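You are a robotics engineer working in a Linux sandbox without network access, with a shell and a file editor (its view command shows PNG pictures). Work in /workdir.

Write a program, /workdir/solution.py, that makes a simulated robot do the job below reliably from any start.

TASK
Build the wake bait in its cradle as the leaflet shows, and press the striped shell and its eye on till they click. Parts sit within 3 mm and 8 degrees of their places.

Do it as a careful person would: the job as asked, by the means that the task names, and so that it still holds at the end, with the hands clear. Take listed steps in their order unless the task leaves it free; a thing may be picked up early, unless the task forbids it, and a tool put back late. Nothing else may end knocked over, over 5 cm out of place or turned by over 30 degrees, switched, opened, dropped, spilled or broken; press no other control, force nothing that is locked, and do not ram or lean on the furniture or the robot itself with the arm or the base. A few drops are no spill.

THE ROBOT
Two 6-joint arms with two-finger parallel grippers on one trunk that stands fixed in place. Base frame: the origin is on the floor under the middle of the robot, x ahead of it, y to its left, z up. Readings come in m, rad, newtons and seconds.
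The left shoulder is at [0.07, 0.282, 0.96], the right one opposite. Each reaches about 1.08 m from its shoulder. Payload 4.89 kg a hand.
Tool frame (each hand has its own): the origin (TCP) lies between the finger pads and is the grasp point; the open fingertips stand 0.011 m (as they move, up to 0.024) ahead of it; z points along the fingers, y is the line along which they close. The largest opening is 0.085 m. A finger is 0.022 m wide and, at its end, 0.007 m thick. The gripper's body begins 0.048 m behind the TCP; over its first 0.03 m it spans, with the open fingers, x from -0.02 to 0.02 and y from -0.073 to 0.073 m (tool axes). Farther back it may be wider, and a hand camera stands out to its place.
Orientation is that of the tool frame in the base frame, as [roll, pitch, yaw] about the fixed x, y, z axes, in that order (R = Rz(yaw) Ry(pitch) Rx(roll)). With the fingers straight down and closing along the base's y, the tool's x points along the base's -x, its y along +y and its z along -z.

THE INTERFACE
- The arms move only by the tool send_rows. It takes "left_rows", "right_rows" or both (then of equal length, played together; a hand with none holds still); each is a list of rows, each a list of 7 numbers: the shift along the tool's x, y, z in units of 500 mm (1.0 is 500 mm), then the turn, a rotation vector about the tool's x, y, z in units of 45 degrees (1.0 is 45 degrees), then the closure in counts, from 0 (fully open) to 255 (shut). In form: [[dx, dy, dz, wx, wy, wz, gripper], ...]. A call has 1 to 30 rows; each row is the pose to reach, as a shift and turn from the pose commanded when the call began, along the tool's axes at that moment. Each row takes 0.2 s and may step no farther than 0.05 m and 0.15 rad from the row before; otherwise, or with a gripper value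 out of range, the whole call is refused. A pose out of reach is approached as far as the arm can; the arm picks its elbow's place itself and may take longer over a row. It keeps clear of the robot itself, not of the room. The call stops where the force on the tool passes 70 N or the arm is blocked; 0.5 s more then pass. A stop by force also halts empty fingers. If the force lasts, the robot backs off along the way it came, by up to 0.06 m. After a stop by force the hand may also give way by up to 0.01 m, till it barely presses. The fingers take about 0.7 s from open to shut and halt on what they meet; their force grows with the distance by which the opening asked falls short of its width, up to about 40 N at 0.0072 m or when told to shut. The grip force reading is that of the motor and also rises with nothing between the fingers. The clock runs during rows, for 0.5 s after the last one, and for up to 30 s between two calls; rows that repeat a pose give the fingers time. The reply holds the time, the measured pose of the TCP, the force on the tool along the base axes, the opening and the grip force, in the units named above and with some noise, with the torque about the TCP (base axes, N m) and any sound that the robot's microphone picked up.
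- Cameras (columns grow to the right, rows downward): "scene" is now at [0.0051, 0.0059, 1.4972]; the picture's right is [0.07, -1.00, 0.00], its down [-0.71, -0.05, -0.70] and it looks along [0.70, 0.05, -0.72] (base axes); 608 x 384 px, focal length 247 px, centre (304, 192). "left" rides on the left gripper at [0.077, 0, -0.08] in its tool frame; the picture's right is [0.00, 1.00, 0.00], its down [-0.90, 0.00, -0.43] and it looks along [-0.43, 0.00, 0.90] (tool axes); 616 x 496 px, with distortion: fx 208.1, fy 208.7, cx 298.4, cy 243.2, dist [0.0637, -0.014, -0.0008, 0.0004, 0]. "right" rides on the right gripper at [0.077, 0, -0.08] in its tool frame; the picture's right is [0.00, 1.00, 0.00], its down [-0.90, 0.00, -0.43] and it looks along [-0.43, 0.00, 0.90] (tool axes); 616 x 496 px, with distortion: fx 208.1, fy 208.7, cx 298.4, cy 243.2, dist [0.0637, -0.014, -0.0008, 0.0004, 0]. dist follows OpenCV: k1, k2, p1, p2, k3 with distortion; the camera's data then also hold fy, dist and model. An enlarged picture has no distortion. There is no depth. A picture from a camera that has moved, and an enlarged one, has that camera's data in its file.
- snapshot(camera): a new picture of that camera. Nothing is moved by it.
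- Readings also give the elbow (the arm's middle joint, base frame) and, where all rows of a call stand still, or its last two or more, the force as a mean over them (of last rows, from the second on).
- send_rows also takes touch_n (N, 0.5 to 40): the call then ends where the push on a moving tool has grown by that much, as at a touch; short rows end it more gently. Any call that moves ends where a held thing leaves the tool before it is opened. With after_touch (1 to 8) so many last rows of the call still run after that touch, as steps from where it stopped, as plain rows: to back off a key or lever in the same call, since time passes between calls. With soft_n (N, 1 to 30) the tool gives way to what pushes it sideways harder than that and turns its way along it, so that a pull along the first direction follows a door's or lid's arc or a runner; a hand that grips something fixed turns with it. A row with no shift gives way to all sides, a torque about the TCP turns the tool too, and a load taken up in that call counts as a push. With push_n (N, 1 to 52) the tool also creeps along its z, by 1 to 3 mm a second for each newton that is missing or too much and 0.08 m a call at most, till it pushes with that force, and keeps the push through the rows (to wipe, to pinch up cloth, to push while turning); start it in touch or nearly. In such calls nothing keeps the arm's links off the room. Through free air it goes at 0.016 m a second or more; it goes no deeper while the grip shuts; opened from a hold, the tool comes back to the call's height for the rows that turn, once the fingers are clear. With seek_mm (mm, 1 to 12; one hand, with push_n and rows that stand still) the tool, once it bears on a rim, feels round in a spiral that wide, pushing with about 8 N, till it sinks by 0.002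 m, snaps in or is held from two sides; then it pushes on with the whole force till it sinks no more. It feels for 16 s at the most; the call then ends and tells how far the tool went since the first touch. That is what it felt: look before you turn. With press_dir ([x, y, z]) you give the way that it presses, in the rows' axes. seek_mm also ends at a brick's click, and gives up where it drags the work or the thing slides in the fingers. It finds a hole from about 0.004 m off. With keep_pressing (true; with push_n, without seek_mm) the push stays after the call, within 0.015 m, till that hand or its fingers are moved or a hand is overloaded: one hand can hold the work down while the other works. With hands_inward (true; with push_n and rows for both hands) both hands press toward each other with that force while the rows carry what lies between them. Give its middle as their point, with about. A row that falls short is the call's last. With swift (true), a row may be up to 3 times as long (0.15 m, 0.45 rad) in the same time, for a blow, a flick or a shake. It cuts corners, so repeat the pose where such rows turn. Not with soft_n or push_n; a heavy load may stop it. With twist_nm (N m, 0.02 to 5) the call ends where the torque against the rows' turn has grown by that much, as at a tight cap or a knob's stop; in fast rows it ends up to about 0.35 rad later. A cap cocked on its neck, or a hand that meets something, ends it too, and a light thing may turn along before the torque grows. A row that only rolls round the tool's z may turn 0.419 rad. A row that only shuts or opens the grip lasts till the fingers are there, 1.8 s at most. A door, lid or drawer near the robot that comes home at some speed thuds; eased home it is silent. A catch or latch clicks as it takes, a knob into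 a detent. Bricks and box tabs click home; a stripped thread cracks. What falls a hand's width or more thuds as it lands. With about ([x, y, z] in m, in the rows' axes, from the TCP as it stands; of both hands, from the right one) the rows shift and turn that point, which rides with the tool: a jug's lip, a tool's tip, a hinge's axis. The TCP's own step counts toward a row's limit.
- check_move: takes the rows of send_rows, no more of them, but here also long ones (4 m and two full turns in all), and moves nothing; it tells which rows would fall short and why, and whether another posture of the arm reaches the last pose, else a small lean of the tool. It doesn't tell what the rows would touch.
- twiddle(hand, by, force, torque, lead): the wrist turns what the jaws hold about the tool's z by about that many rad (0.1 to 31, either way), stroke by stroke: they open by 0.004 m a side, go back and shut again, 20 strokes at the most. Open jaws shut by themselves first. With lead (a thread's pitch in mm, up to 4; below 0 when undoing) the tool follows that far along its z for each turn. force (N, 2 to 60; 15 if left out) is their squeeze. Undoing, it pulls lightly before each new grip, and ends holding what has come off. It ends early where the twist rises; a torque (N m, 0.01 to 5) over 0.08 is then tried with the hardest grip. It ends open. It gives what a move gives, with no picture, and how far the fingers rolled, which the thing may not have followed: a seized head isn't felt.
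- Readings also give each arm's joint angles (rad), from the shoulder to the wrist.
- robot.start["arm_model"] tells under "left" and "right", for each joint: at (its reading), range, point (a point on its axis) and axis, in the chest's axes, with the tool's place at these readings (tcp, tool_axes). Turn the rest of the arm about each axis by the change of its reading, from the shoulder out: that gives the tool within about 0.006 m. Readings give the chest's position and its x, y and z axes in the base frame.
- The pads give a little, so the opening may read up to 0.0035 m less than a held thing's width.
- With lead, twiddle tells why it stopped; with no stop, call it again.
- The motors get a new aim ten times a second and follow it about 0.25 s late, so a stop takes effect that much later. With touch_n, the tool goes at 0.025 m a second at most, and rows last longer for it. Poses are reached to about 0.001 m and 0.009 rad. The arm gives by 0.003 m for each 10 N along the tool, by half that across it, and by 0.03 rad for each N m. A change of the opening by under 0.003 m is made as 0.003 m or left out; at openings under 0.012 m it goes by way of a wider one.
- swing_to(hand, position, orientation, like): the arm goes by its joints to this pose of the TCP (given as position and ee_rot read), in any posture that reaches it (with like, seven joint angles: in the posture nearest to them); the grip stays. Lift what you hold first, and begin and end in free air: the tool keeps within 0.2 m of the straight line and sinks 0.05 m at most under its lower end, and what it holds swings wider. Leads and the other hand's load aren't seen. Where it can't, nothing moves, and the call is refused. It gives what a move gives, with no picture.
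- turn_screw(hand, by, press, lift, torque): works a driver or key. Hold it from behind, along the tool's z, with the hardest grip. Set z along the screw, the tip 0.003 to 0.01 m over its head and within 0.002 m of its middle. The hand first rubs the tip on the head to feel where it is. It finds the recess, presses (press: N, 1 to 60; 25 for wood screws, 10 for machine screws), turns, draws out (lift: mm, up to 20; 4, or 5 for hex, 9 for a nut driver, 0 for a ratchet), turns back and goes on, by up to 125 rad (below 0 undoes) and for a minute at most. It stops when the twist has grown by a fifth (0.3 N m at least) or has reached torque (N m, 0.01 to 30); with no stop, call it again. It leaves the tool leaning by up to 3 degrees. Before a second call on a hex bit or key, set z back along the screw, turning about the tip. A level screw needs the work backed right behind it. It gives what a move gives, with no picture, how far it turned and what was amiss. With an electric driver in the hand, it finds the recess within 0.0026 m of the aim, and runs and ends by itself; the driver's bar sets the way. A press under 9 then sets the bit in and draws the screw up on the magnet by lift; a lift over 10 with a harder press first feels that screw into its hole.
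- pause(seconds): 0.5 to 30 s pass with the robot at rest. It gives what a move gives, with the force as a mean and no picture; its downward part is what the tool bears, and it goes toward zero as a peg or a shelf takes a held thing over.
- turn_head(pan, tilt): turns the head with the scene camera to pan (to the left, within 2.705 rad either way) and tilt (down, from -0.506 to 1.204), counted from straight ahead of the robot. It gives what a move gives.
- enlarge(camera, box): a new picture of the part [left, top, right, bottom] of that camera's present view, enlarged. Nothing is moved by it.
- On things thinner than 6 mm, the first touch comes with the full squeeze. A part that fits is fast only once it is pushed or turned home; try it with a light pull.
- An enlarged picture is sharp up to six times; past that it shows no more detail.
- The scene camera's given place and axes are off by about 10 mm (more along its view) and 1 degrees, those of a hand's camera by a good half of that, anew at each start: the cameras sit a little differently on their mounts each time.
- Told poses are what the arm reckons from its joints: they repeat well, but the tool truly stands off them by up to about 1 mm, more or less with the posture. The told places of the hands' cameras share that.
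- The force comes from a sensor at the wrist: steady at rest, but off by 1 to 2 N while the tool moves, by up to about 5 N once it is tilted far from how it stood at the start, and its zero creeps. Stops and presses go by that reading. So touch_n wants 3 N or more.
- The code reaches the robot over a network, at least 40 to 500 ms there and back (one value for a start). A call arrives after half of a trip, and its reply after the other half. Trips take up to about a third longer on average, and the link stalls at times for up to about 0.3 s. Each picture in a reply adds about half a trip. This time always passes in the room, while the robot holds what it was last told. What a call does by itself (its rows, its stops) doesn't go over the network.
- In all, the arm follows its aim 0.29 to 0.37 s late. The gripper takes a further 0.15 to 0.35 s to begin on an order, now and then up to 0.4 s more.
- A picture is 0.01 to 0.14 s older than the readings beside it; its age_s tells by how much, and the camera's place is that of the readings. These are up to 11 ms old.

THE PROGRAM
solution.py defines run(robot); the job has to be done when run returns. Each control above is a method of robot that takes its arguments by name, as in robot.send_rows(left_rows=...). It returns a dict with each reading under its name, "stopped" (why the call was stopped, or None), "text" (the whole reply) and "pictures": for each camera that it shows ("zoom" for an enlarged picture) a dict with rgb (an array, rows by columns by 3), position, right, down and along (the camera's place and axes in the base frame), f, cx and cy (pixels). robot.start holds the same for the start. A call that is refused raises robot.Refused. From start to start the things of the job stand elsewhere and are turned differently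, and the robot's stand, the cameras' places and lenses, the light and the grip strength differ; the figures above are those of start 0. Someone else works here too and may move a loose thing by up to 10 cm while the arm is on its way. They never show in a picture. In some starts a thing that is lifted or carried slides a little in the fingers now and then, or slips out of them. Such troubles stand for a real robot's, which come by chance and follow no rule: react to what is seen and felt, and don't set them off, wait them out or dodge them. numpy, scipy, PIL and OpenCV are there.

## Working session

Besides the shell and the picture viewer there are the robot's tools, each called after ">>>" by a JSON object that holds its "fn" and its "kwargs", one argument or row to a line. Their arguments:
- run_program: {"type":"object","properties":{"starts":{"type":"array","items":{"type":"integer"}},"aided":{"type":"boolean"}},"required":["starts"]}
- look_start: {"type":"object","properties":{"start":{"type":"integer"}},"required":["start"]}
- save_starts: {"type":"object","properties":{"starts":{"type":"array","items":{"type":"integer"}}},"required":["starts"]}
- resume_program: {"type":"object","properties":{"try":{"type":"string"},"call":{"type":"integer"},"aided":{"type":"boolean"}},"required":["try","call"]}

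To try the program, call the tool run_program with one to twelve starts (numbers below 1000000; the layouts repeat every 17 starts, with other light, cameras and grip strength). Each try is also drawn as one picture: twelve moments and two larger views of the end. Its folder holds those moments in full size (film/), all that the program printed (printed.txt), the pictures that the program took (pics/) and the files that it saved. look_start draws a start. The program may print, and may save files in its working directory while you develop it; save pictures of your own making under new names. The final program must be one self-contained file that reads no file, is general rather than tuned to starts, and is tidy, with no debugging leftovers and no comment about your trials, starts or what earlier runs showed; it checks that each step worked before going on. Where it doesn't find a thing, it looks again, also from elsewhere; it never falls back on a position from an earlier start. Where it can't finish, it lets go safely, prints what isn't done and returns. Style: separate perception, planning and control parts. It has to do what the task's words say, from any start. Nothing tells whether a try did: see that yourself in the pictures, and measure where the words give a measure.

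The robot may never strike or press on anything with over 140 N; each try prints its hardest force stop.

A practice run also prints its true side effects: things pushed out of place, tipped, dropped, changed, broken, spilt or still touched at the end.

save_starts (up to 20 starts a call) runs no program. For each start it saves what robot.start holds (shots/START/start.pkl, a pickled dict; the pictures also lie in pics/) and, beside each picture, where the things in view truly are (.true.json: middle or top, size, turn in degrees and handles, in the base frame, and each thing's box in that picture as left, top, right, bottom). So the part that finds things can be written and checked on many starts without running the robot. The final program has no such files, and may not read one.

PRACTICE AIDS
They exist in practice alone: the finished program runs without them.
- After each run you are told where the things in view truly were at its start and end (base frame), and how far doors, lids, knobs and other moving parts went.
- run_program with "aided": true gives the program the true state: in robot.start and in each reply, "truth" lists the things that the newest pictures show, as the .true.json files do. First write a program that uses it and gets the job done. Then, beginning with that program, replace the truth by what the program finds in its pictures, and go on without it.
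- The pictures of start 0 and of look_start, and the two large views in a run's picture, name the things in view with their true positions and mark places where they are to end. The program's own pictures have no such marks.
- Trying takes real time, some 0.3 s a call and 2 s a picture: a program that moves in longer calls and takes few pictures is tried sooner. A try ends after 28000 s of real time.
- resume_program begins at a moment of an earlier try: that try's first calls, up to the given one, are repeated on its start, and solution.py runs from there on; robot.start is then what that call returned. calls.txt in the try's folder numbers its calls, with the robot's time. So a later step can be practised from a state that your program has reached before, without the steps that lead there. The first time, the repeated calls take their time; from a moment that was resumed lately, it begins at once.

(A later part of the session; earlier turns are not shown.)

```bash
cd /workdir; cat src/58_routes.py src/70_arm.py src/80_crew.py
```

```text
# ======================================================================================
# Planning: how a part gets to its seat
# ======================================================================================

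TAKING_SPARES, LEAVING_SPARES = (11 * MM, 6 * MM), (4 * MM,)
HANDOVER_SPARE, BACK_OFF = 10 * MM, 60 * MM
HANDOVER_COST, DETOUR_COST = 2.5, 1.5


@dataclass
class Route:
    """Which hand takes a part and how; then how it puts it in or passes it on. With neither, it sets it aside."""
    hand: int
    pick: Stance = None
    put: Stance = None
    handover: tuple = None      # the stances of the giving and the taking hand in the part's frame


@dataclass
class Load:
    """A part in a hand: its pose in the tool's frame, its width between the pads, and the tries made to put it in."""
    shape: Shape
    held: np.ndarray
    width: float
    tries: int = 0


class InHand:
    """Stands in for the stances at the start of a route when the part is held already."""

    def __init__(self, load):
        self.grips = Grips(inv(load.held)[None], np.array([load.width]), np.array([load.width]), np.zeros(1))
        self.bounds = np.zeros(1)

    def best(self, grip):
        return 0.0, None


def box_gap(first, second, relative):
    """A lower bound on the distance between two boxes, for poses of the second in the frame of the first."""
    def one_way(own, other, at):
        middle = at[..., :3, :3] @ other.mean(0) + place(at) - own.mean(0)
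        return (abs(middle) - abs(at[..., :3, :3]) @ np.ptp(other, axis=0) / 2 - np.ptp(own, axis=0) / 2).max(-1)

    return np.maximum(one_way(first, second, relative), one_way(second, first, inv(relative)))


def plan_meeting(kins, homes, terrain, board, grips):
    """A pose for a part, over the board if it can be, at which both hands reach their grips (the left one first)."""
    turns = pairs(tilts([(angle, round(22 * np.sin(angle))) for angle in np.arange(1, 11) * np.pi / 11]), spins(24))
    for x in np.arange(board[0, 3] - 0.08, 0.5, -0.05):
        parts = pairs(pose(corners((x,), (0, -0.12, 0.12), board[2, 3] + np.array([0.12, 0.19, 0.26]))), turns)
        left, right = parts @ grips[0], parts @ grips[1]
        poses = [(kin, tools @ shift(z=-back)) for back in (BACK_OFF, 0) for kin, tools in zip(kins, (left, right))]
        costs = (tightness(np.min([kin.room(tools) for kin, tools in poses], 0), 9 * MM, 30 * MM) + 4 * parts[:, 2, 3]
                 + np.maximum(left[:, 2, 2], right[:, 2, 2]) + 0.6 * (left[:, 1, 2] - right[:, 1, 2]) + abs(parts[:, 1, 3]))
        for batch in cheapest(costs):
            for i in batch[np.min([terrain.clearance(kin, tools[batch], FULL_OPENING) for kin, tools in poses], 0) > 15 * MM]:
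                if all(kin.room(kin.between(home, tools[i], 0.02, 0.06)).min() > 5 * MM for home, (kin, tools) in zip(homes, poses)):
                    return parts[i]
    raise Trouble("the hands cannot meet")


class Planner:
    """Plans for the two arms on the bench as it is known."""

    def __init__(self, kins, homes, bench):
        self.kins, self.homes, self.bench = kins, homes, bench
        self.shunned, self.known = [], (None, None)

    def terrain(self, floor=None, without=None):
        heights = self.bench.heights(without)
        if floor is not None:
            return Terrain(self.bench.grid, heights, floor)
        if not np.array_equal(heights, self.known[0]):
            self.known = heights, Terrain(self.bench.grid, heights, self.bench.table - 0.01)
        return self.known[1]

    def picks(self, part, without):
        terrain, grips = self.terrain(self.bench.floor_under(part), without), grips_of(part.shape)
        return {hand: Stances(kin, terrain, part.shape, part.pose, grips, TAKING_SPARES, 0, self.shunned)
                for hand, kin in enumerate(self.kins)}

    def from_bench(self, part, step):
        """The cost and the best route for a loose part."""
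        starts = self.picks(part, part)
        best = self.onward(starts, step, part)
        cost, lift = cheaper(*(best_of(start.bounds + start.grips.costs, lambda i: (
            start.best(i)[0] + start.grips.costs[i], Route(hand, start.best(i)[1]))) for hand, start in starts.items()))
        if cost + DETOUR_COST + 0.5 < best[0]:
            load = Load(part.shape, inv(lift.pick.tool) @ lift.pick.part, lift.pick.width)
            best = cheaper(best, (cost + self.detour(lift.hand, lift.pick.tool, load, step, part), lift))
        return best

    def from_hand(self, hand, tool, load, step):
        """The best route for a part that is held."""
        best = self.onward({hand: InHand(load)}, step)
        if best[0] > DETOUR_COST + 0.5:
            best = cheaper((self.detour(hand, tool, load, step), Route(hand)), best)
        return best[1]

    def detour(self, hand, tool, load, step, part=None):
        """What it costs to set a part down in the open and to take it from there."""
        stance = self.aside(hand, tool, load, part)
        if stance is None:
            return np.inf
        return DETOUR_COST + min(self.onward(self.picks(Fit(load.shape, stance.part, 1), part), step, part)[0], 12)

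    def onward(self, starts, step, part=None):
        terrain = self.terrain(self.bench.lure[2, 3] + step.floor, part)
        best = np.inf, None

        @functools.lru_cache(maxsize=None)
        def puts(hand, grips):
            return Stances(self.kins[hand], terrain, step.shape, self.bench.seat(step), grips, LEAVING_SPARES, step.drop, self.shunned)

        for hand, start in starts.items():
            end, costs = puts(hand, start.grips), start.grips.costs
            direct = best_of(costs + start.bounds + end.bounds, lambda i: (
                costs[i] + start.best(i)[0] + end.best(i)[0], Route(hand, start.best(i)[1], end.best(i)[1])))
            best = cheaper(best, direct)
        for hand, start in starts.items():
            if best[0] > HANDOVER_COST + 1 + (start.bounds + start.grips.costs).min():
                best = cheaper(best, self.passed_on(hand, start, puts(1 - hand, grips_of(step.shape)), step.shape))
        return best

    def passed_on(self, hand, start, end, shape):
        """The best route in which one hand passes the part to the other."""
        grips = end.grips
        chosen = np.argsort(grips.costs + end.bounds)[:120]
        end_costs = np.array([grips.costs[i] + end.best(i)[0] for i in chosen])
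        chosen, end_costs = chosen[np.isfinite(end_costs)], end_costs[np.isfinite(end_costs)]
        if not len(chosen):
            return np.inf, None
        symmetries = SYMMETRIES[shape][np.arange(len(SYMMETRIES[shape])) % 6 < 2]
        takers, end_costs = pairs(symmetries, grips.tools[chosen]), np.tile(end_costs, len(symmetries))
        width = grips.widths[chosen[0]]
        taking = Stance(None, np.eye(4), width, grips.spans[chosen[0]] + HANDOVER_SPARE)
        taker_hulls = hand_hulls(width, taking.opening)

        def fitting(i, boxes):
            """For each taking grip, its cost beside giving grip i, judged by the first boxes of both hands."""
            relative = inv(start.grips.tools[i]) @ takers
            costs = np.where(relative[:, 2, 2] < 0.3, end_costs - 0.3 * (1 - relative[:, 2, 2]) + 0.6, np.inf)
            hulls = hand_hulls(start.grips.widths[i], start.grips.widths[i] + HANDOVER_SPARE)
            for a, b in itertools.product(range(boxes), repeat=2):
                open_ = np.isfinite(costs)
                gap = box_gap(hulls[a], taker_hulls[b], relative[open_])
                costs[open_] += 1.5 * tightness(gap, 0.7 * MM, 4 * MM) if a == b == 0 else tightness(gap, 4 * MM, 8 * MM)
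            return costs

        def evaluate(i):
            costs = HANDOVER_COST + start.grips.costs[i] + start.best(i)[0] + fitting(i, 4)
            giving = Stance(start.grips.tools[i], np.eye(4), start.grips.widths[i], start.grips.widths[i] + HANDOVER_SPARE)
            return costs.min(), Route(hand, start.best(i)[1], handover=(giving, replace(taking, tool=takers[costs.argmin()])))

        bounds = HANDOVER_COST + start.grips.costs + start.bounds
        bounds[np.argsort(bounds)[1200:]] = np.inf
        for i in np.flatnonzero(np.isfinite(bounds)):
            bounds[i] += fitting(i, 1).min()
        return best_of(bounds, evaluate)

    def meeting(self, route):
        """The stances of the giving and the taking hand in the air."""
        grips = [stance.tool for stance in route.handover][::1 - 2 * route.hand]
        part = plan_meeting(self.kins, self.homes, self.terrain(), self.bench.board, grips)
        return [replace(stance, tool=part @ stance.tool, part=part) for stance in route.handover]

    def openness(self, points, without):
        """How far points lie from the nearest thing on the board, or from its edge."""
        bare = abs(self.bench.heights(without) - self.bench.board[2, 3]) < MM
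        return cv2.distanceTransform(bare.astype(np.uint8), cv2.DIST_L2, 5)[self.bench.grid.index(points)] * self.bench.grid.cell

    def aside(self, hand, tool, load, without=None):
        """The stance in which a hand sets its load down on a clear spot of the board, or None."""
        kin, board, opening = self.kins[hand], self.bench.board, load.width + 6 * MM
        if angle_between(tool[:3, 2], -Z) > Stances.STEEPEST + 0.05:
            tool = swing(tool[:3, 2], -Z) @ tool
        tool, bulk = pose(rot=tool[:3, :3]), apply(load.held, load.shape.bulk)
        depth = min(apply(tool, bulk)[:, 2].min(), apply(tool, fingertips(load.width, opening))[:, 2].min())
        spots = apply(board, corners(np.linspace(-0.15, 0.15, 21), np.linspace(-0.255, 0.255, 35), (-depth,)))
        tools = pairs(pose(spots), spins(16) @ tool)
        parts = tools @ load.held
        upright = np.max([each.room(pose(place(parts) + 0.06 * Z) @ DOWN) for each in self.kins], 0)
        costs = (3 * tightness(self.openness(apply(tools, bulk[::len(bulk) // 25]), without).min(1), 5 * MM, 40 * MM)
                 + tightness(kin.room(shift(z=0.04) @ tools), 3 * MM, 20 * MM) + 2 * ramp(upright, 0.025, -0.02)
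                 + distance(parts, board))
        for shunned in self.shunned:
            costs += 2 * ramp(distance(tools, shunned), 0.1, 0.02)
        terrain = self.terrain(board[2, 3], without)
        for batch in cheapest(costs):
            for i in batch[terrain.clearance(kin, tools[batch], opening) > 4 * MM]:
                return Stance(tools[i], parts[i], load.width, opening)
        return None

    def rake(self, part):
        """The cost, and the hand, its stance behind a part that is too far, and the pull that draws it nearer."""
        floor, bulk, best = self.bench.floor_under(part), apply(part.pose, part.shape.bulk), (np.inf, None)
        opening = 0.07 if part.shape.size > 0.1 else 0.0
        with_part, without_part = self.terrain(floor), self.terrain(floor, part)
        pulls = pairs(level(part.pose) @ spins(24), pose(np.outer([0.02, 0.03, 0.04, 0.05], X)))
        moves = place(pulls) - place(part.pose)
        room_left = self.openness(bulk[::4] + moves[:, None], part).min(1)
        pull_costs = (2 * tightness(room_left, 3 * MM, 25 * MM) + 30 * (0.05 - np.linalg.norm(moves, axis=1))
                      + 4 * abs(unit(moves) @ part.pose[:3, 0]) * (opening > 0))
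        leans = pairs(turn(Y, np.radians(np.arange(15, 56, 5))), spins(2) @ DOWN)
        for (hand, kin), pull, move, cost in ((arm, *each) for arm in enumerate(self.kins) for each in zip(pulls, moves, pull_costs)):
            nearing = unit(move) @ unit((kin.base - place(part.pose)) * [1, 1, 0])
            if nearing < 0.6 or cost >= best[0]:
                continue
            tools = pose(rot=pull[:3, :3]) @ leans
            tips = apply(tools, fingertips(opening, opening))
            low = tips[np.arange(len(tips)), tips[..., 2].argmin(1)]
            along = np.outer(low @ unit(move), unit(move))
            far_side = place(part.pose) + unit(move) * ((bulk - place(part.pose)) @ unit(move)).min()
            tools = pose(np.c_[(far_side - along)[:, :2], floor + 3 * MM - low[:, 2]]) @ tools
            tools = pairs(pose(np.outer(np.arange(4, 30, 3) * -MM, unit(move))), tools)
            costs = cost + 1 - nearing + tightness(kin.room(shift(z=0.03) @ tools), 2 * MM, 15 * MM) + angle_between(tools[:, :3, 2], -Z)
            for batch in cheapest(costs):
                gaps = with_part.clearance(kin, tools[batch], opening)
                for i, gap in zip(batch[gaps > 3 * MM], gaps[gaps > 3 * MM]):
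                    way = move + unit(move) * gap
                    if costs[i] < best[0] and without_part.clearance(kin, pose(np.linspace(0, way, 6)) @ tools[i], opening).min() > 2 * MM:
                        best = costs[i], (hand, Stance(tools[i], part.pose, opening, opening), way)
        return best

    def pressing(self, point):
        """The hand, and the pose in which its shut fingertips stand on a point."""
        tools = pose(point) @ pairs(tilts(((0.1, 8), (0.2, 8), (0.3, 8))), spins(12) @ DOWN @ shift(z=-tip_reach(0)))
        costs = np.array([tightness(kin.room(shift(z=0.03) @ tools), 2 * MM, 15 * MM) + 6 * angle_between(tools[:, :3, 2], -Z)
                          - 0.1 * kin.room(tools) + 0.3 * abs(tools[:, :3, 1] @ self.bench.lure[:3, 0]) for kin in self.kins])
        hand, i = np.unravel_index(costs.argmin(), costs.shape)
        if not np.isfinite(costs.min()):
            raise Trouble("the lure is out of reach")
        return hand, tools[i]


# ======================================================================================
# Control: one arm
# ======================================================================================

class Arm:
    """One arm with its gripper and camera."""

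    def __init__(self, robot, side):
        self.robot, self.side = robot, side
        model, chest = robot.start["arm_model"][side], np.array(robot.start["chest position"])
        self.kin = Kinematics(model, chest)
        self.camera = HandCamera(robot.start["pictures"][side], pose(model["tcp"] + chest, np.transpose(model["tool_axes"])))
        self.home = pose([0.42, np.sign(self.kin.base[1]) * 0.45, 1.08]) @ DOWN
        self.closure = 0
        self.drift = np.eye(4)      # from the tool's pose as read to its pose as the last picture tells it
        self.read(robot.start)

    @property
    def tool(self):
        return self.reading @ self.drift

    def read(self, reply):
        def get(name):
            return reply[f"{self.side}_{name}"]

        self.reading = pose(get("position"), Rotation.from_euler("xyz", get("ee_rot")).as_matrix())
        self.opening = get("gripper_width")
        self.force = np.array(reply.get(f"{self.side}_mean force", get("ft_force")))
        self.heard = str(reply.get("heard", ""))

    def play(self, poses, **options):
        """Send tool poses as rows; returns whether the call ended at a touch."""
        steps = self.drift @ inv(self.tool) @ np.asarray(poses) @ inv(self.drift)
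        rows = np.c_[place(steps) / 0.5, rotvec(steps) / (np.pi / 4), np.full(len(steps), self.closure)]
        reply = self.robot.send_rows(**{f"{self.side}_rows": rows.tolist()}, **options)
        self.read(reply)
        stopped = reply["stopped"]
        if stopped and "as was asked" not in stopped:
            raise Trouble(f"the {self.side} hand was {stopped}")
        return bool(stopped)

    def follow(self, poses):
        """Follow a path through free air and come to rest at its end."""
        for part in np.array_split([*poses, poses[-1]], len(poses) // 24 + 1):
            self.play(part)
            if distance(self.tool, part[-1]) > 8 * MM:
                raise Trouble(f"the {self.side} hand fell short of its way")

    def glide(self, goal, step=0.02):
        """Go straight to a pose. Out of a push the hand lags behind its aim, so it may take more than one call."""
        for _ in range(4):
            self.play([*self.kin.between(self.tool, goal, step, 0.1)[:28], goal])
            if distance(self.tool, goal) < 1.8 * MM:
                return
        raise Trouble(f"the {self.side} hand does not reach its aim")

    def rise(self, height, step=0.012):
        self.glide(shift(z=height) @ self.tool, step)

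    def feel(self, goal, step, newtons=4):
        """Go straight toward a pose until the tool touches something; returns whether it did."""
        poses = [*self.kin.between(self.tool, goal, step, 0.05), goal]
        return any(self.play(part, touch_n=newtons) for part in np.array_split(poses, len(poses) // 31 + 1))

    def jaws(self, opening):
        closure = int(np.clip(round(255 * (1 - opening / FULL_OPENING)), 0, 255))
        if closure != self.closure:
            self.closure = closure
            self.play([self.tool] * 2)

    def look(self, target, span):
        """A picture of the given width around a point."""
        frame = self.camera.frame(self.tool, target, span)
        picture = self.robot.enlarge(camera=self.side, box=frame)["pictures"]["zoom"]
        self.drift = inv(self.reading) @ camera_pose(picture) @ inv(self.camera.told_mount)
        return self.camera.view(picture, self.tool, self.opening)


# ======================================================================================
# Control: both arms at the bench
# ======================================================================================

def slanted(azimuth, angle):
    """The direction that lies at an angle from straight up, toward an azimuth."""
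    return np.array([np.sin(angle) * np.cos(azimuth), np.sin(angle) * np.sin(azimuth), np.cos(angle)])


class Crew:
    """The two arms, of which one works while the other waits at home."""

    def __init__(self, robot):
        self.robot = robot
        self.arms = [Arm(robot, side) for side in ("left", "right")]
        self.bench = None

    def partner(self, arm):
        return self.arms[arm is self.arms[0]]

    def travel(self, arm, goal, load=np.zeros((1, 3)), alone=True):
        other = self.partner(arm)
        if alone:
            self.park(other)
        cloud = arm_cloud(other.kin, other.tool, other.opening)
        arm.follow(plan_path(arm.kin, arm.tool, goal, arm.opening, self.bench.terrain(), cloud, load))

    def park(self, arm):
        if distance(arm.tool, arm.home) > 0.02:
            self.travel(arm, arm.home, alone=False)

    def view(self, target, direction, reach, span, arm=None, yaw=None, bearing=0.12):
        """A picture of a point from about this direction and distance, by the arm that is best placed for it."""
        options = []
        for each in [arm] if arm else self.arms:
            tool, cost = plan_view(each.kin, each.camera.mount, each.kin.split(each.tool)[1] if yaw is None else yaw,
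                                   target, direction, reach, self.bench.terrain(), bearing)
            cost += 0.8 * (distance(each.tool, each.home) < 0.02) + 2 * max(abs(target[1] - each.kin.base[1]) - 0.45, 0)
            options.append((cost, tool, each))
        _, tool, arm = min(options, key=lambda option: option[0])
        if tool is None:
            raise Trouble("no camera can get a view there")
        self.travel(arm, tool)
        arm.jaws(FULL_OPENING)
        return arm.look(target, span)

    def sight_cradle(self):
        """The cradle's rough pose, from the head's camera."""
        rows, columns = self.robot.start["pictures"]["scene"]["rgb"].shape[:2]
        middle = [columns // 4, rows // 4, 3 * columns // 4, 3 * rows // 4]
        for pan, tilt in ((0, 0.75), (0.35, 0.75), (-0.35, 0.75), (0, 0.5), (0, 1.0)):
            self.robot.turn_head(pan=pan, tilt=tilt)
            view = View(self.robot.enlarge(camera="scene", box=middle)["pictures"]["zoom"])
            guesses = long_guesses(CRADLE, [view], Grid((0.8, 0), (0.5, 0.7), 3 * MM), USUAL_HEIGHT)
            fits = [fit(CRADLE, guess, [view], (16, 8, 4), (20, 20, 15, 1, 1, 10)) for guess in guesses]
            if fits and max(each.support for each in fits) > 0.4:
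                return level(max(fits, key=lambda each: each.support).pose)
        raise Trouble("the cradle is not to be seen")

    def fit_cradle(self, view):
        guesses = long_guesses(CRADLE, [view], Grid(place(self.bench.cradle), 0.3, 1.5 * MM), self.bench.cradle[2, 3])
        fits = [fit(CRADLE, guess, [view], (12, 6, 3, 1.5, 0.8), (20, 20, 20, 3, 3, 10)) for guess in guesses]
        return max(fits, key=lambda each: each.support, default=Fit(CRADLE, self.bench.cradle, 0))

    def feel_plate(self, arm):
        """The height of the cradle's plate, from a light touch with the shut fingertips."""
        tips = corners((-11 * MM, 11 * MM), (-7 * MM, 7 * MM), (tip_reach(0),))
        spots = self.bench.cradle @ pose(np.outer([0, -0.05, 0.05], X))
        tools = pairs(spots, pairs(tilts(((0.1, 8), (0.2, 8), (0.35, 8))), spins(12) @ DOWN @ shift(z=-tip_reach(0))))
        room = arm.kin.room(shift(z=0.05) @ tools)
        tool = tools[(angle_between(tools[:, :3, 2], -Z) + ramp(room, 0.02, 0.005) - 0.1 * room).argmin()]
        tool = shift(z=self.bench.cradle[2, 3] - apply(tool, tips)[:, 2].min()) @ tool
        arm.jaws(0)
        self.travel(arm, shift(z=0.045) @ tool)
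        if not arm.feel(shift(z=0.008) @ tool, 3 * MM) and not arm.feel(shift(z=-0.015) @ tool, 0.8 * MM, 3):
            raise Trouble("the cradle's plate is not where it seems")
        arm.look(place(arm.tool), 0.1)
        height = apply(arm.tool, tips)[:, 2].min()
        arm.rise(0.045)
        return height

    def calibrate(self):
        """Find the cradle exactly, and with it how each hand's camera sits and sees colours."""
        views, poses, mounts, heights = [], [], [], []
        for arm in self.arms:
            side = np.sign(arm.kin.base[1])
            self.bench.cradle = level(self.fit_cradle(self.view(place(self.bench.cradle), Z, 0.34, 0.5, arm)).pose)
            for azimuth, angle, yaw, bearing in ((0, 0, 0, 0.1), (3.1, 0.6, -0.6, 0.35), (1.9, 0.6, 1.0, 0.3),
                                                 (0, 0, 1.6, 0.0), (1.5, 0.4, 2.8, 0.3), (-2.3, 0.5, -1.6, 0.1)):
                view = self.view(place(self.bench.cradle), slanted(side * azimuth, angle), 0.25, 0.3, arm, side * yaw, bearing)
                found = self.fit_cradle(view)
                if found.support > 0.6:
                    views.append(view)
                    poses.append(found.pose)
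                    mounts.append(place(inv(arm.reading) @ view.told))
            own = [i for i, view in enumerate(views) if view.lens is arm.camera]
            if len(own) < 4:
                raise Trouble(f"the {arm.side} camera does not make out the cradle")
            arm.camera.told_mount[:3, 3] = np.mean([mounts[i] for i in own], 0)
            arm.camera.board_colour = board_colour([views[i] for i in own], poses[own[0]])
            self.bench.cradle, _ = calibrate(views, poses, np.mean(heights or [at[2, 3] for at in poses]))
            heights.append(self.feel_plate(arm))
        self.bench.cradle, scatter = calibrate(views, poses, np.mean(heights))
        print(f"cameras calibrated to {scatter / MM:.2f} mm", np.array(heights) * 1e3, len(views))

    def find_board(self):
        view = self.view(place(self.bench.cradle), Z, 0.42, 0.9, bearing=0.3)
        grid = Grid(place(self.bench.cradle), (0.42, 0.62), 3 * MM)
        self.bench.board = max(patches([view], "board", grid, self.bench.table + BOARD_HEIGHT, 0.02), key=lambda p: p[1] * p[2])

    def survey(self):
        at, length, width = self.bench.board
        views = []
        for i, along in enumerate(np.linspace(-0.52, 0.52, 5) * length * np.sign(at[1, 0])):
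            for across in np.linspace(-0.42, 0.42, 3)[::(-1) ** i] * width:
                views.append(self.view(apply(at, [along, across, 0]), Z, 0.3, 0.48, bearing=0.12))
        return views
```

```bash
cd /workdir; cat dev/x0.py dev/wrap.py dev/replay.py dev/show.py dev/build.py dev/off.py dev/y1.py; echo ------; cat /tmp/a.py; echo -----; cat /tmp/b.py; echo ----; cat /tmp/p.py; cat dev/benches.py dev/mkbench.py
```

```text
import pickle,base64,zlib
np.set_printoptions(precision=2,suppress=True,linewidth=170)
LOG=[]
def desc(T): return f"{place(T)*1e3} rpy {Rotation.from_matrix(T[:3,:3]).as_euler('xyz',degrees=True)}"
def shot(arm,tag,target,span):
    v=arm.look(target,span); v.tool=arm.tool
    LOG.append(dict(rgb=v.rgb,f=v.f,cx=v.centre[0]+.5,cy=v.centre[1]+.5,camera=v.camera,tool=v.tool,w=arm.opening,tag=tag,hand=arm.side))
    return v
def save(**kw):
    pickle.dump(LOG,open('log.pkl','wb')); pickle.dump(kw,open('state.pkl','wb'))
def aim(arm,target,dist,yaw,lean,off,side=0):
    R=tool_turn(yaw,lean); a=0.445+off
    T=pose(target-R[:3,:3]@(unit([-np.sin(a),side,np.cos(a)])*dist+place(arm.camera.mount)),R[:3,:3])
    if arm.kin.room(T)<0.003: print('no reach',arm.side,target,yaw,lean); return False
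    s=arm.glide(T,rest=2)
    if s: print(s)
    return True
def truth(arm):
    r=arm.robot.snapshot(camera=arm.side)
    return r.get('truth')
def show_truth(arm,*names):
    for t in truth(arm):
        if any(n in t['name'] for n in names): print('   truth',t['name'],t['centre'],t.get('yaw'),t.get('tilt'),t.get('foot_top_z'),{k:v for k,v in t.items() if k not in('name','centre','yaw','tilt','foot_top_z','size','box')})
def tell(arm,what):
    r=arm.reply; print(what,desc(arm.tool),'F',arm.force,'w %.1f'%(arm.opening*1e3),'g',r[arm.side+'_finger_force'],'|',[l for l in r['text'].split('\n') if not l.startswith(('left_','right_','clock','chest','head','left joints','right joints'))][:4],[k for k in r if 'sound' in k])
def park(a): a.glide(pose([0.42,0.45*(1 if a.side=='left' else -1),1.08])@DOWN)
def up(a,z=0.9):
    a.glide(shift(z=max(0,z-a.tool[2,3]))@a.tool)
def cal(a,C):
    s=1 if a.side=='left' else -1; V=[];P=[]
    for dist,yaw,lean,off in ((0.26,0,-0.1,-0.05),(0.2,0,-0.45,0.05),(0.24,s*1.4,-0.4,0.0),(0.22,s*1.4,0.0,-0.4),(0.22,s*2.6,0.15,-0.1),(0.24,-s*1.3,0.1,-0.1)):
        if aim(a,place(C),dist,yaw,lean,off):
            v=shot(a,'cradle',place(C),0.27); f=fit(CRADLE,C,[v],(12,6,3,1.5,0.8),(20,20,20,3,3,10)); V.append(v);P.append(f.pose); print(desc(f.pose),f.support)
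    C,sc=calibrate(a.camera,V,P); print('cal',desc(C),sc,desc(inv(a.camera.told_mount)@a.camera.mount))
    return C
_play=Arm.play
def play(self,poses,**o):
    s=_play(self,poses,**o)
    e=inv(self.tool)@poses[-1]
    if not s and not o and (np.linalg.norm(place(e))>0.005 or np.linalg.norm(rotvec(e))>0.03): print('SHORT',desc(e),self.reply['text'][:300]); return 'short'
    return s
Arm.play=play
def setup(robot,path='/workdir/dev/state1.pkl'):
    st=pickle.load(open(path,'rb')); now=robot.start; robot.start=st['start']
    L,R=Arm(robot,'left'),Arm(robot,'right'); L.camera.correction,R.camera.correction=inv(L.camera.told_mount)@st['mL'],inv(R.camera.told_mount)@st['mR']
    if 'left_position' not in now: now=robot.pause(seconds=0.5)
    for a in(L,R): a.read(now); a.closure=st.get('closure',{}).get(a.side,0)
    return L,R,st
def locate(a,shape,g,views,span,slack=(5,5,5,5,5,5),reaches=(4,2,1,0.6)):
    V=[shot(a,shape.name,place(g),span) for v in views if aim(a,place(g),*v)]
    f=fit(shape,g,V,reaches,slack); print('locate',shape.name,desc(f.pose),'%.2f'%f.support); return f.pose
def held(a,shape,g,span,slack=(2,1,2,2,4,2)):
    a.play([a.tool]*2); v=shot(a,'held '+shape.name,place(a.tool@g),span)
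    f=fit(shape,v.tool@g,[v],(2,1,0.6),slack,frame=a.tool); h=inv(v.tool)@f.pose; print('held',shape.name,desc(h),'| was',desc(g),'%.2f'%f.support); return h
def goto(a,T,h=0.06):
    up(a,T[2,3]+h); a.glide(shift(z=max(h,a.tool[2,3]-T[2,3]))@T); 
def settle(a,T,n=3):
    for i in range(n):
        e=inv(T)@a.tool
        if np.linalg.norm(place(e))<0.0002 and np.linalg.norm(rotvec(e))<0.004: break
        a.glide(T,rest=1)
    print('   settle',i,desc(inv(T)@a.tool))
def shell_now(a,S,at,others=()):
    v=shot(a,'shell',apply(S,at),0.11)
    f=fit(POCKETED,S,[v],(2,1,0.6),(2,2,1,2,1,1),others,frame=S); print('shell',desc(inv(S)@f.pose),'%.2f'%f.support); return f.pose
def insert(a,shape,P,grip,seat,S,width,yaws,wide=10,span=0.06,depth=-0.003,off=(0,0)):
    T=pose(place(P))@shift(z=grip+tip_reach(width))@tool_turn(yaws)
    a.jaws(width+wide*MM); goto(a,T); a.glide(shift(z=0.025)@T,step=0.02,rest=1); settle(a,shift(z=0.025)@T)
    v=shot(a,'last',place(P),0.06); f=fit(shape,P,[v],(2,1,0.6),(2,2,.3,.3,.3,5)); print('last look',desc(inv(P)@f.pose),f.support)
    a.glide(T,step=0.008,rest=2); tell(a,'at grasp'); a.jaws(width-0.005); tell(a,'shut')
    h=inv(a.tool)@P; a.glide(shift(z=0.04)@a.tool,step=0.02); h=held(a,shape,h,span)
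    if seat is None: return h
    if shape in(SLUG,BALL):
        g=S@seat; g=pose(place(g),(S@turn(Z,np.pi/2 if shape is BALL else 0)@turn(Z,np.pi)@DOWN@h)[:3,:3]); seat=inv(S)@g
    T=S@seat@inv(h); goto(a,T); a.glide(shift(z=0.014)@T,rest=2); h=held(a,shape,h,span)
    S=shell_now(a,S,place(seat),[(shape.solids[0],a.tool@h)])
    T=shift(*off)@S@seat@inv(h); a.glide(shift(z=0.011)@T,step=0.005,rest=1); settle(a,shift(z=0.011)@T); f0=a.force
    a.glide(shift(z=depth)@T,step=0.001,touch_n=4); tell(a,'touch'); print(desc(inv(S@seat)@a.tool@h),a.force-f0)
    a.jaws(width+0.004); up(a,0.87)
    S=shell_now(a,S,place(seat),[(shape.solids[0],S@seat)])
    v=shot(a,'placed',place(S@seat),0.06); f=fit(shape,S@seat,[v],(2,1,0.6),(.3,.3,3,1,1,5),frame=S); print('placed',desc(inv(S@seat)@f.pose),f.support)
    return S
def hanger_at(a,c,yaw,views):
    V=[shot(a,'hanger',c,0.08) for v in views if aim(a,c,*v)]
    F=[fit(HANGER,pose(c)@turn(Z,np.radians(yaw+k))@shift(-0.012),V,(3,1.5,0.8,0.5),(3,3,2,2,2,5)) for k in(0,180)]
    print([(desc(f.pose),f.support) for f in F]); return max(F,key=lambda f:f.support).pose
def home_in(a,goal,points,tilt=0.015):
    steps=np.array(list(itertools.product(range(-2,3),repeat=3)))
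    def cost(T): return (((apply(T,points)-apply(goal,points))[...,:2]**2).sum(-1)).mean(-1)+(tilt*np.linalg.norm(rotvec(T@inv(goal)),axis=-1))**2
    for i in range(4):
        q=np.radians(0.5); rot=(turn((np.round(rotvec(goal@inv(a.tool))/q)+steps)*q)@a.tool)[:,:3,:3]
        want=apply(goal,points).mean(0)-rot@points.mean(0)
        T=pose(place(a.tool)+np.round((want-place(a.tool))/MM)*MM,rot); c=cost(T)
        if np.sqrt(cost(a.tool))<np.sqrt(c.min())+0.1*MM and abs(a.tool[2,3]-goal[2,3])<0.8*MM: break
        a.play([T[c.argmin()]]*2)
    print('   home',i,(apply(a.tool,points)-apply(goal,points)).ravel()*1e3,np.degrees(rotvec(a.tool@inv(goal))))
import pickle,copy,os,time,traceback,sys
np.set_printoptions(precision=2,suppress=True,linewidth=170)
def desc(T): return f"{place(T)*1e3} rpy {Rotation.from_matrix(T[:3,:3]).as_euler('xyz',degrees=True).round(1)}"
def _pack(r):
    r=dict(r)
    if 'pictures' in r: r['pictures']={k:dict(p,rgb=cv2.imencode('.png',p['rgb'],[cv2.IMWRITE_PNG_COMPRESSION,1])[1]) for k,p in r['pictures'].items()}
    return r
def _unpack(r):
    r=dict(r)
    if 'pictures' in r: r['pictures']={k:dict(p,rgb=cv2.imdecode(p['rgb'],cv2.IMREAD_COLOR)) for k,p in r['pictures'].items()}
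    return r
class EndOfTape(BaseException): pass
class Tape:
    """records all calls; optionally replays the first calls of an earlier tape"""
    def __init__(self,robot,path=None,upto=10**9):
        self.robot=robot; self.log=[]; self.old=[]; self.Refused=getattr(robot,'Refused',RuntimeError)
        if path:
            st,old=pickle.load(open(path,'rb')); self.start=_unpack(st); self.old=old[:upto]
        else: self.start=robot.start
        self.truth={}; self.last=self.start
    def __getattr__(self,name):
        def call(**kw):
            n=len(self.log)
            if n<len(self.old):
                if self.old[n][0]!=name: raise EndOfTape(f'call {n+1}: {name} but tape has {self.old[n][0]}')
                self.log.append(self.old[n]); r=_unpack(self.old[n][2])
            elif self.robot is None: raise EndOfTape('end')
            else:
                r=getattr(self.robot,name)(**kw); self.log.append((name,kw,_pack(r)))
            self.last=r
            return r
        return call
    def save(self): pickle.dump((_pack(self.start),self.log),open('tape.pkl','wb'))
import sys,os,importlib.util
os.makedirs('/tmp/replay',exist_ok=True); os.chdir('/tmp/replay')
spec=importlib.util.spec_from_file_location('sol','/workdir/solution.py'); sol=importlib.util.module_from_spec(spec); sys.modules['sol']=sol; spec.loader.exec_module(sol)
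try: sol.run(sol.Tape(None,f'/workdir/runs/{sys.argv[1]}/tape.pkl'))
except sol.EndOfTape as e: print('END OF TAPE',e)
import pickle,sys,cv2,numpy as np
def montage(ims,cols,sc,out='/tmp/m.png'):
    ims=[cv2.resize(i,None,fx=sc,fy=sc,interpolation=cv2.INTER_CUBIC if sc>1 else cv2.INTER_AREA) for i in ims]
    h=max(i.shape[0] for i in ims); w=max(i.shape[1] for i in ims); rows=(len(ims)+cols-1)//cols
    M=np.zeros((rows*h,cols*w,3),np.uint8)
    for k,i in enumerate(ims): M[k//cols*h:k//cols*h+i.shape[0],k%cols*w:k%cols*w+i.shape[1]]=i
    cv2.imwrite(out,M[...,::-1])
def bright(im,g=0.75): return (255*(im/255.)**g).astype(np.uint8)
if __name__=='__main__':
    L=pickle.load(open(sys.argv[1],'rb')); tags=sys.argv[4:]; ims=[]
    for i,l in enumerate(L):
        if l['tag'] in tags or str(i) in tags:
            im=bright(l['rgb']).copy(); cv2.putText(im,str(i),(5,25),0,0.8,(255,255,0),2); ims.append(im)
    montage(ims,int(sys.argv[2]),float(sys.argv[3]))
import sys,glob
src=''.join(open(f).read() for f in sorted(glob.glob('/workdir/src/*.py')))
extra=''.join('\n\n'+open(f).read() for f in sys.argv[1:])
open('/workdir/solution.py','w').write(src.rstrip('\n')+'\n'+extra)
import glob,pickle,sys,time
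exec(''.join(open(f).read() for f in sorted(glob.glob('/workdir/src/*.py'))))
sys.path.insert(0,'/workdir/dev')
from show import montage,bright
np.set_printoptions(precision=3,suppress=True,linewidth=170)
def cams(start):
    d=pickle.load(open(f'/workdir/shots/{start%17}/start.pkl','rb')); c=np.array(d['chest position'])
    return {h:HandCamera(d['pictures'][h],pose(d['arm_model'][h]['tcp']+c,np.transpose(d['arm_model'][h]['tool_axes']))) for h in('left','right')}
def overlay(view,items,crop=None,sc=1,step=1e-3):
    im=cv2.resize(bright(view.rgb),None,fx=sc,fy=sc,interpolation=cv2.INTER_CUBIC)
    for shape,at in items:
        m=marks(shape,at,view,step)
        for u,k in zip(view.project(apply(at,m.points)),m.kind): cv2.circle(im,tuple(((u+.5)*sc*16-8).astype(int)),12,[(0,255,255),(255,0,255),(0,255,0)][k],-1,cv2.LINE_AA,4)
    if crop is not None:
        c,h=crop; u=(view.project(c)*sc).astype(int); im=cv2.getRectSubPix(im,(h,h),(float(u[0]),float(u[1])))
    return im
def desc(T): return f"{place(T)*1e3} rpy {Rotation.from_matrix(T[:3,:3]).as_euler('xyz',degrees=True)}"

def loadlog(run):
    L=pickle.load(open(f'/workdir/runs/{run}/log.pkl','rb')); V=[]
    for l in L:
        c=l['camera']; v=View(dict(l,position=c[:3,3],right=c[:3,0],down=c[:3,1],along=c[:3,2]),np.eye(4),[(box(*b),l['tool']) for b in hand_blocks(l['w']) if b[2][1]>-80]); v.tool=l['tool']; v.tag=l['tag']; v.hand=l['hand']; v.w=l['w']; V.append(v)
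    return V

import json
def truths(s):
    th={}
    for c in ('scene','right','left'):
        for t in json.load(open(f'/workdir/shots/{s%17}/pics/000_{c}.true.json'))['things']: th[(t['name'],tuple(t['centre']))]=t
    return list(th.values())
def kins(s):
    d=pickle.load(open(f'/workdir/shots/{s%17}/start.pkl','rb')); return {h:Kinematics(d['arm_model'][h],np.array(d['chest position'])) for h in('left','right')}
def run(robot):
    robot=Tape(robot); out={}
    try:
        t0=time.process_time(); crew=Crew(robot)
        for a in crew.arms: a.follow(a.kin.between(a.tool,a.home,0.035,0.1))
        C=crew.sight_cradle(); crew.bench=b=Bench(C)
        _t=b.terrain(); b.terrain=lambda:_t
        crew.calibrate(); print('cradle',desc(b.cradle),[desc(a.camera.correction) for a in crew.arms])
        b.fixed=Bench(b.cradle).fixed; b.grid=Bench(b.cradle).grid; _t=Bench.terrain(b)
        crew.find_board(); print('board',desc(b.board[0]),b.board[1:])
        b.fixed[b.grid.footprint(corners((-.21,.21),(-.33,.33),(0,))+place(b.board[0]))]=b.table+0.03; b.fixed0=b.fixed.copy(); b.fixed[:]=np.maximum(b.fixed,b.table+CLUTTER_HEIGHT); _t=Bench.terrain(b); _t.see=False; V=crew.survey(); th={}
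        for name,kw,r in robot.log:
            for t in r.get('truth',[]): th[(t['name'],tuple(t['centre']))]=t
        dump=lambda v:dict(rgb=v.rgb,f=v.f,cx=v.centre[0]+.5,cy=v.centre[1]+.5,told=v.told,lens=[a.camera for a in crew.arms].index(v.lens),tool=v.blockers[0][1])
        out=dict(tc=[t['centre'] for t in th.values() if 'cradle' in t['name']],survey=[dump(v) for v in V],truth=list(th.values()),cradle=b.cradle,board=b.board,lens=[(a.camera.correction,a.camera.board_colour) for a in crew.arms],close=[])
        print('t',time.process_time()-t0,len(robot.log))
        at=b.board[0]; b.fixed[b.grid.footprint(corners((-.3,.3),(-.315,.31),(0,))+place(at))]=b.table+0.033; _t=Bench.terrain(b)
        for t in sorted(th.values(),key=lambda t:t['centre'][1]):
            if any(k in t['name'] for k in('slug','hanger','eye','lip')) or 'ball' in t['name'] and not any('ball' in c[0]['name'] for c in out['close']):
                c=np.array(t['centre'])
                try: out['close'].append((t,[dump(crew.view(c,slanted(az,an),0.2,0.11)) for az,an in((0,0.15),(2.2,0.55),(-2.2,0.55))]))
                except Trouble as e: print(t['name'],c,e)
        print('t',time.process_time()-t0,len(robot.log))
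    except Exception: traceback.print_exc()
    pickle.dump(out,open('out.pkl','wb')); robot.save()
------
exec(open('/workdir/dev/data.py').read())
NAME={HANGER:'hanger',SLUG:'slug',BALL:'ball',EYE:'eye',LIP:'lip'}
def near(f,T):
    c=apply(f.pose,[0.012,0,0]) if f.shape is HANGER else place(f.pose)
    e=min([np.linalg.norm(c-t['centre']) for t in T if NAME[f.shape] in t['name']],default=1); return e
B=pickle.load(open('/workdir/dev/boards.pkl','rb'))
for s in map(int,sys.argv[1:]):
    t0=time.time(); d=load(s); b=Bench(d['cradle']); V=d['V']; b.lay_out(level(B[s]))
    pts=apply(b.board,corners(np.linspace(-.16,.16,17),np.linspace(-.27,.27,28),(0,)))
    for l in d['L']: l.board_colour=median_colour([v for v in V if v.lens is l],pts)
    g=Grid(place(b.board),(0.3,0.41),3*MM)
    for sh,h in((POCKETED,SHELL_DEPTH),(STRIPED,4*MM)):
        on=g.footprint(apply(b.board,BOARD_EDGE),0.04)
        f=find_large(sh,V,g,b.board[2,3]+h,3,on); b.add(f); print(sh.name,desc(f.pose),'%.2f'%f.support)
    b.furnish(V); G=b.ground(); S=[Sheet(v,b.grid,b.board[2,3]+10*MM) for v in V]
    for kind in KINDS:
        n=sum(b.missing(k) for k in kind); C=candidates(kind,S,G,b.open_to_search(G),4+4*n)
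        print(s,kind[0].name,' '.join('%s%s%.2f/%.2f'%('*' if near(f,d['truth'])<.006 else '-',NAME[f.shape][0],f.likeness,f.support) for f in C))
        for f in C:
            if near(f,d['truth'])<.006: b.add(f)
    print('   missing',[(k.name,b.missing(k)) for k in NAME if b.missing(k)],'t %.1f'%(time.time()-t0))
-----
exec(open('/workdir/dev/data.py').read())
NAME={HANGER:'hanger',SLUG:'slug',BALL:'ball',EYE:'eye',LIP:'lip'}
B=pickle.load(open('/workdir/dev/boards.pkl','rb')); out={}
for s in map(int,sys.argv[1:]):
    t0=time.time(); d=load(s); b=Bench(d['cradle']); V=d['V']; b.lay_out(level(B[s]))
    pts=apply(b.board,corners(np.linspace(-.16,.16,17),np.linspace(-.27,.27,28),(0,)))
    for l in d['L']: l.board_colour=median_colour([v for v in V if v.lens is l],pts)
    G=b.ground(); res=[]; txt=[]
    for t,Vs in d['C']:
        kind=[k for k in KINDS if any(NAME[x] in t['name'] for x in k)][0]; c=np.array(t['centre'])
        g=Grid(c,0.05,MM); S=[Sheet(v,g,c[2]) for v in Vs]
        gr=G[b.grid.index(g.corner+g.cell*np.dstack(np.meshgrid(np.arange(g.size[0]),np.arange(g.size[1]))))]
        sp=c+[.003,-.003,0]
        if 'hanger' in t['name']: sp=(spots('brass',S,gr,True)+[sp])[0]
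        C=[identify(kind,S,sp,G[b.grid.index(sp)],True)]; x=c+[0.02,0.018,0]; C.append(identify(kind,S,x,G[b.grid.index(x)],True))
        if not C: txt.append(t['name']+' NONE'); continue
        f=C[0]; cc=apply(f.pose,[0.012,0,0]) if f.shape is HANGER else place(f.pose); res.append((NAME[f.shape],f.pose))
        low=apply(f.pose,f.shape.bulk)[:,2].min()-b.floor_under(f)
        txt.append('%s>%s %.2f/%.2f e%.0f t%.0f(%s) h%.1f'%(t['name'].split()[-1][0],NAME[f.shape][0],f.likeness,f.support,np.linalg.norm(cc-c)*1e3,np.degrees(angle_between(f.pose[:3,2],Z)),t.get('tilt'),low*1e3)+(' [%.2f/%.2f]'%(C[1].likeness,C[1].support) if len(C)>1 else ''))
    print(s,'t%.0f'%(time.time()-t0),' | '.join(txt)); pickle.dump(res,open(f'/workdir/dev/close{s}.pkl','wb'))
----
exec(open('/workdir/dev/benches.py').read())
for sh in PINCHES: t0=time.time(); print(sh.name,len(grips_of(sh).costs),'%.1f'%(time.time()-t0),end='; ')
print()
for s in map(int,sys.argv[1:]):
    b=dbench(s) if s in STARTS else tbench(s); K=list(kins(s).values()); P=Planner(K,HOMES,b)
    for st in STEPS:
        if not [p for p in b.loose if p.shape is st.shape]: continue
        t0=time.time(); part=[p for p in b.loose if p.shape is st.shape][0]; c,r=P.from_bench(part,st)
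        print(s,st.name,(place(part.pose)*1e3).round(),'t%d'%np.degrees(angle_between(part.pose[:3,2],Z)),'%.2f'%c,say(r),place(P.meeting(r)[0].part).round(2) if r and r.handover else '','%.1fs'%(time.time()-t0),flush=True)
        if c>3 and st.shape.size>.1:
            t0=time.time(); c,k=P.rake(part); print(s,'rake t0 9 cost %.2f'%c,k and (k[0],desc(k[1].tool),k[2]),time.time()-t0)
        b.loose.remove(part); b.built.append(st)
exec(open('/workdir/dev/data.py').read())
NAME={HANGER:'hanger',SLUG:'slug',BALL:'ball',EYE:'eye',LIP:'lip'}; SH={v:k for k,v in NAME.items()}
HOMES=[pose([0.42,s*0.45,1.08])@DOWN for s in(1,-1)]
def tbench(s):
    """bench from truth, with the stands drawn as they are"""
    T=truths(s); g=lambda n:[t for t in T if n in t['name']]
    c=g('cradle')[0]; b=Bench(shift(*c['centre'][:2],0.7645)@turn(Z,np.radians(c['yaw'])))
    bl=min(t['centre'] for t in g('rattle')); o=np.array([bl[0]+0.125,bl[1]-0.18]); b.lay_out(shift(*o,0.7485))
    b.fixed=b.flat.copy()
    def put(x,y,hx,hy,h): m=b.grid.footprint(corners((x-hx,x+hx),(y-hy,y+hy),(0,))+[*o,0]); b.fixed[m]=b.flat[m]+h
    put(-0.076,0.24,0.066,0.016,0.015); put(-0.066,-0.245,0.029,0.009,0.015); put(0.012,-0.245,0.009,0.009,0.015)
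    for x,y in((-0.126,-0.166),(-0.076,-0.166),(-0.026,-0.166),(-0.126,-0.229)): put(x,y,0.012,0.012,0.015)
    put(-0.03,0.44,0.17,0.124,0.085); put(0,-0.447,0.13,0.125,0.085); put(0.3,0.1,0.09,0.25,0.32)
    for t in T:
        n=t['name']; c=np.array(t['centre']); yaw=np.radians(t.get('yaw') or 0); R=turn(Z,yaw); tilt=np.radians(t.get('tilt') or 0)
        if 'pocketed' in n: b.add(Fit(POCKETED,shift(*c[:2],0.7665)@R,1))
        if 'striped' in n: b.add(Fit(STRIPED,shift(*c[:2],0.7485)@R,1))
        if 'rattle' in n: b.add(Fit(BALL,pose(c),1))
        if 'lip' in n: b.add(Fit(LIP,pose(c)@R,1))
        if 'eye' in n: b.add(Fit(EYE,pose(c-[0,0,.0005])@R@turn(X,tilt),1))
        if 'slug' in n: b.add(Fit(SLUG,pose(c)@R@turn(X,tilt),1))
        if 'hanger' in n: b.add(Fit(HANGER,pose(c)@R@(turn(X,tilt) if tilt>1 else turn(Y,-tilt))@shift(-0.012),1))
    import os
    if os.path.exists(f'/workdir/dev/close{s}.pkl'):
        for n,P in pickle.load(open(f'/workdir/dev/close{s}.pkl','rb')):
            k=[p for p in b.loose if p.shape is SH[n] and distance(p.pose,P)<0.02]
            if k: k[0].pose=P
    for p in b.loose:
        if p.shape in(SLUG,HANGER,EYE):
            h=lowest(p.shape,p.pose)-b.floor_under(p)
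            if h<0.004: p.pose=shift(z=-h)@p.pose
    return b
def say(r):
    if r is None or r.pick is None: return 'NONE'
    L=lambda st:'lean %d/%d o%d'%(np.degrees(np.arcsin(st.tool[2,0])),np.degrees(np.arcsin(st.tool[2,1])),st.opening*1e3)
    h=place(inv(r.pick.tool)@r.pick.part)*1e3; 
    t='LR'[r.hand]+' '+L(r.pick)+' u%.0f v%.0f'%(h[0],tip_reach(r.pick.width)*1e3-h[2])
    if r.put: t+=' put '+L(r.put)
    elif r.handover: t+=' HANDOVER %d w%.0f'%(np.degrees(angle_between(r.handover[0].tool[:3,2],r.handover[1].tool[:3,2])),r.pick.width*1e3)
    else: t+=' LIFT'
    return t
def dbench(s):
    c,bo,fx,L=pickle.load(open(f'/workdir/dev/bench{s}.pkl','rb')); b=Bench(c); b.lay_out(bo); b.fixed=fx; S={x.name:x for x in PINCHES}
    b.loose=[Fit(S[n],P,1) for n,P in L]; return b
def hmap(b):
    h=b.heights()-b.table; im=cv2.applyColorMap((np.sqrt(h.clip(0,.12)/.12)*255).astype(np.uint8),cv2.COLORMAP_TURBO)[...,::-1]
    return np.ascontiguousarray(im.transpose(1,0,2)[::-1,::-1])
exec(open('/workdir/dev/benches.py').read())
B=pickle.load(open('/workdir/dev/boards.pkl','rb'))
for s in map(int,sys.argv[1:]):
    d=load(s); b=Bench(d['cradle']); V=d['V']; b.lay_out(level(B[s]))
    pts=apply(b.board,corners(np.linspace(-.16,.16,17),np.linspace(-.27,.27,28),(0,)))
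    for l in d['L']: l.board_colour=median_colour([v for v in V if v.lens is l],pts)
    g=Grid(place(b.board),(0.3,0.41),3*MM); L=[]
    for sh,h in((POCKETED,SHELL_DEPTH),(STRIPED,4*MM)):
        b.add(find_large(sh,V,g,b.board[2,3]+h,3,g.footprint(apply(b.board,BOARD_EDGE),0.04)))
    b.furnish(V)
    for n,P in pickle.load(open(f'/workdir/dev/close{s}.pkl','rb')):
        if n!='ball' and all(distance(P,p.pose)>.005 for p in b.loose): b.add(Fit(SH[n],P,1))
    for t in truths(s):
        if 'rattle' in t['name']: b.add(Fit(BALL,pose(t['centre']),1))
    pickle.dump((b.cradle,b.board,b.fixed,[(p.shape.name,p.pose) for p in b.loose]),open(f'/workdir/dev/bench{s}.pkl','wb'))
```

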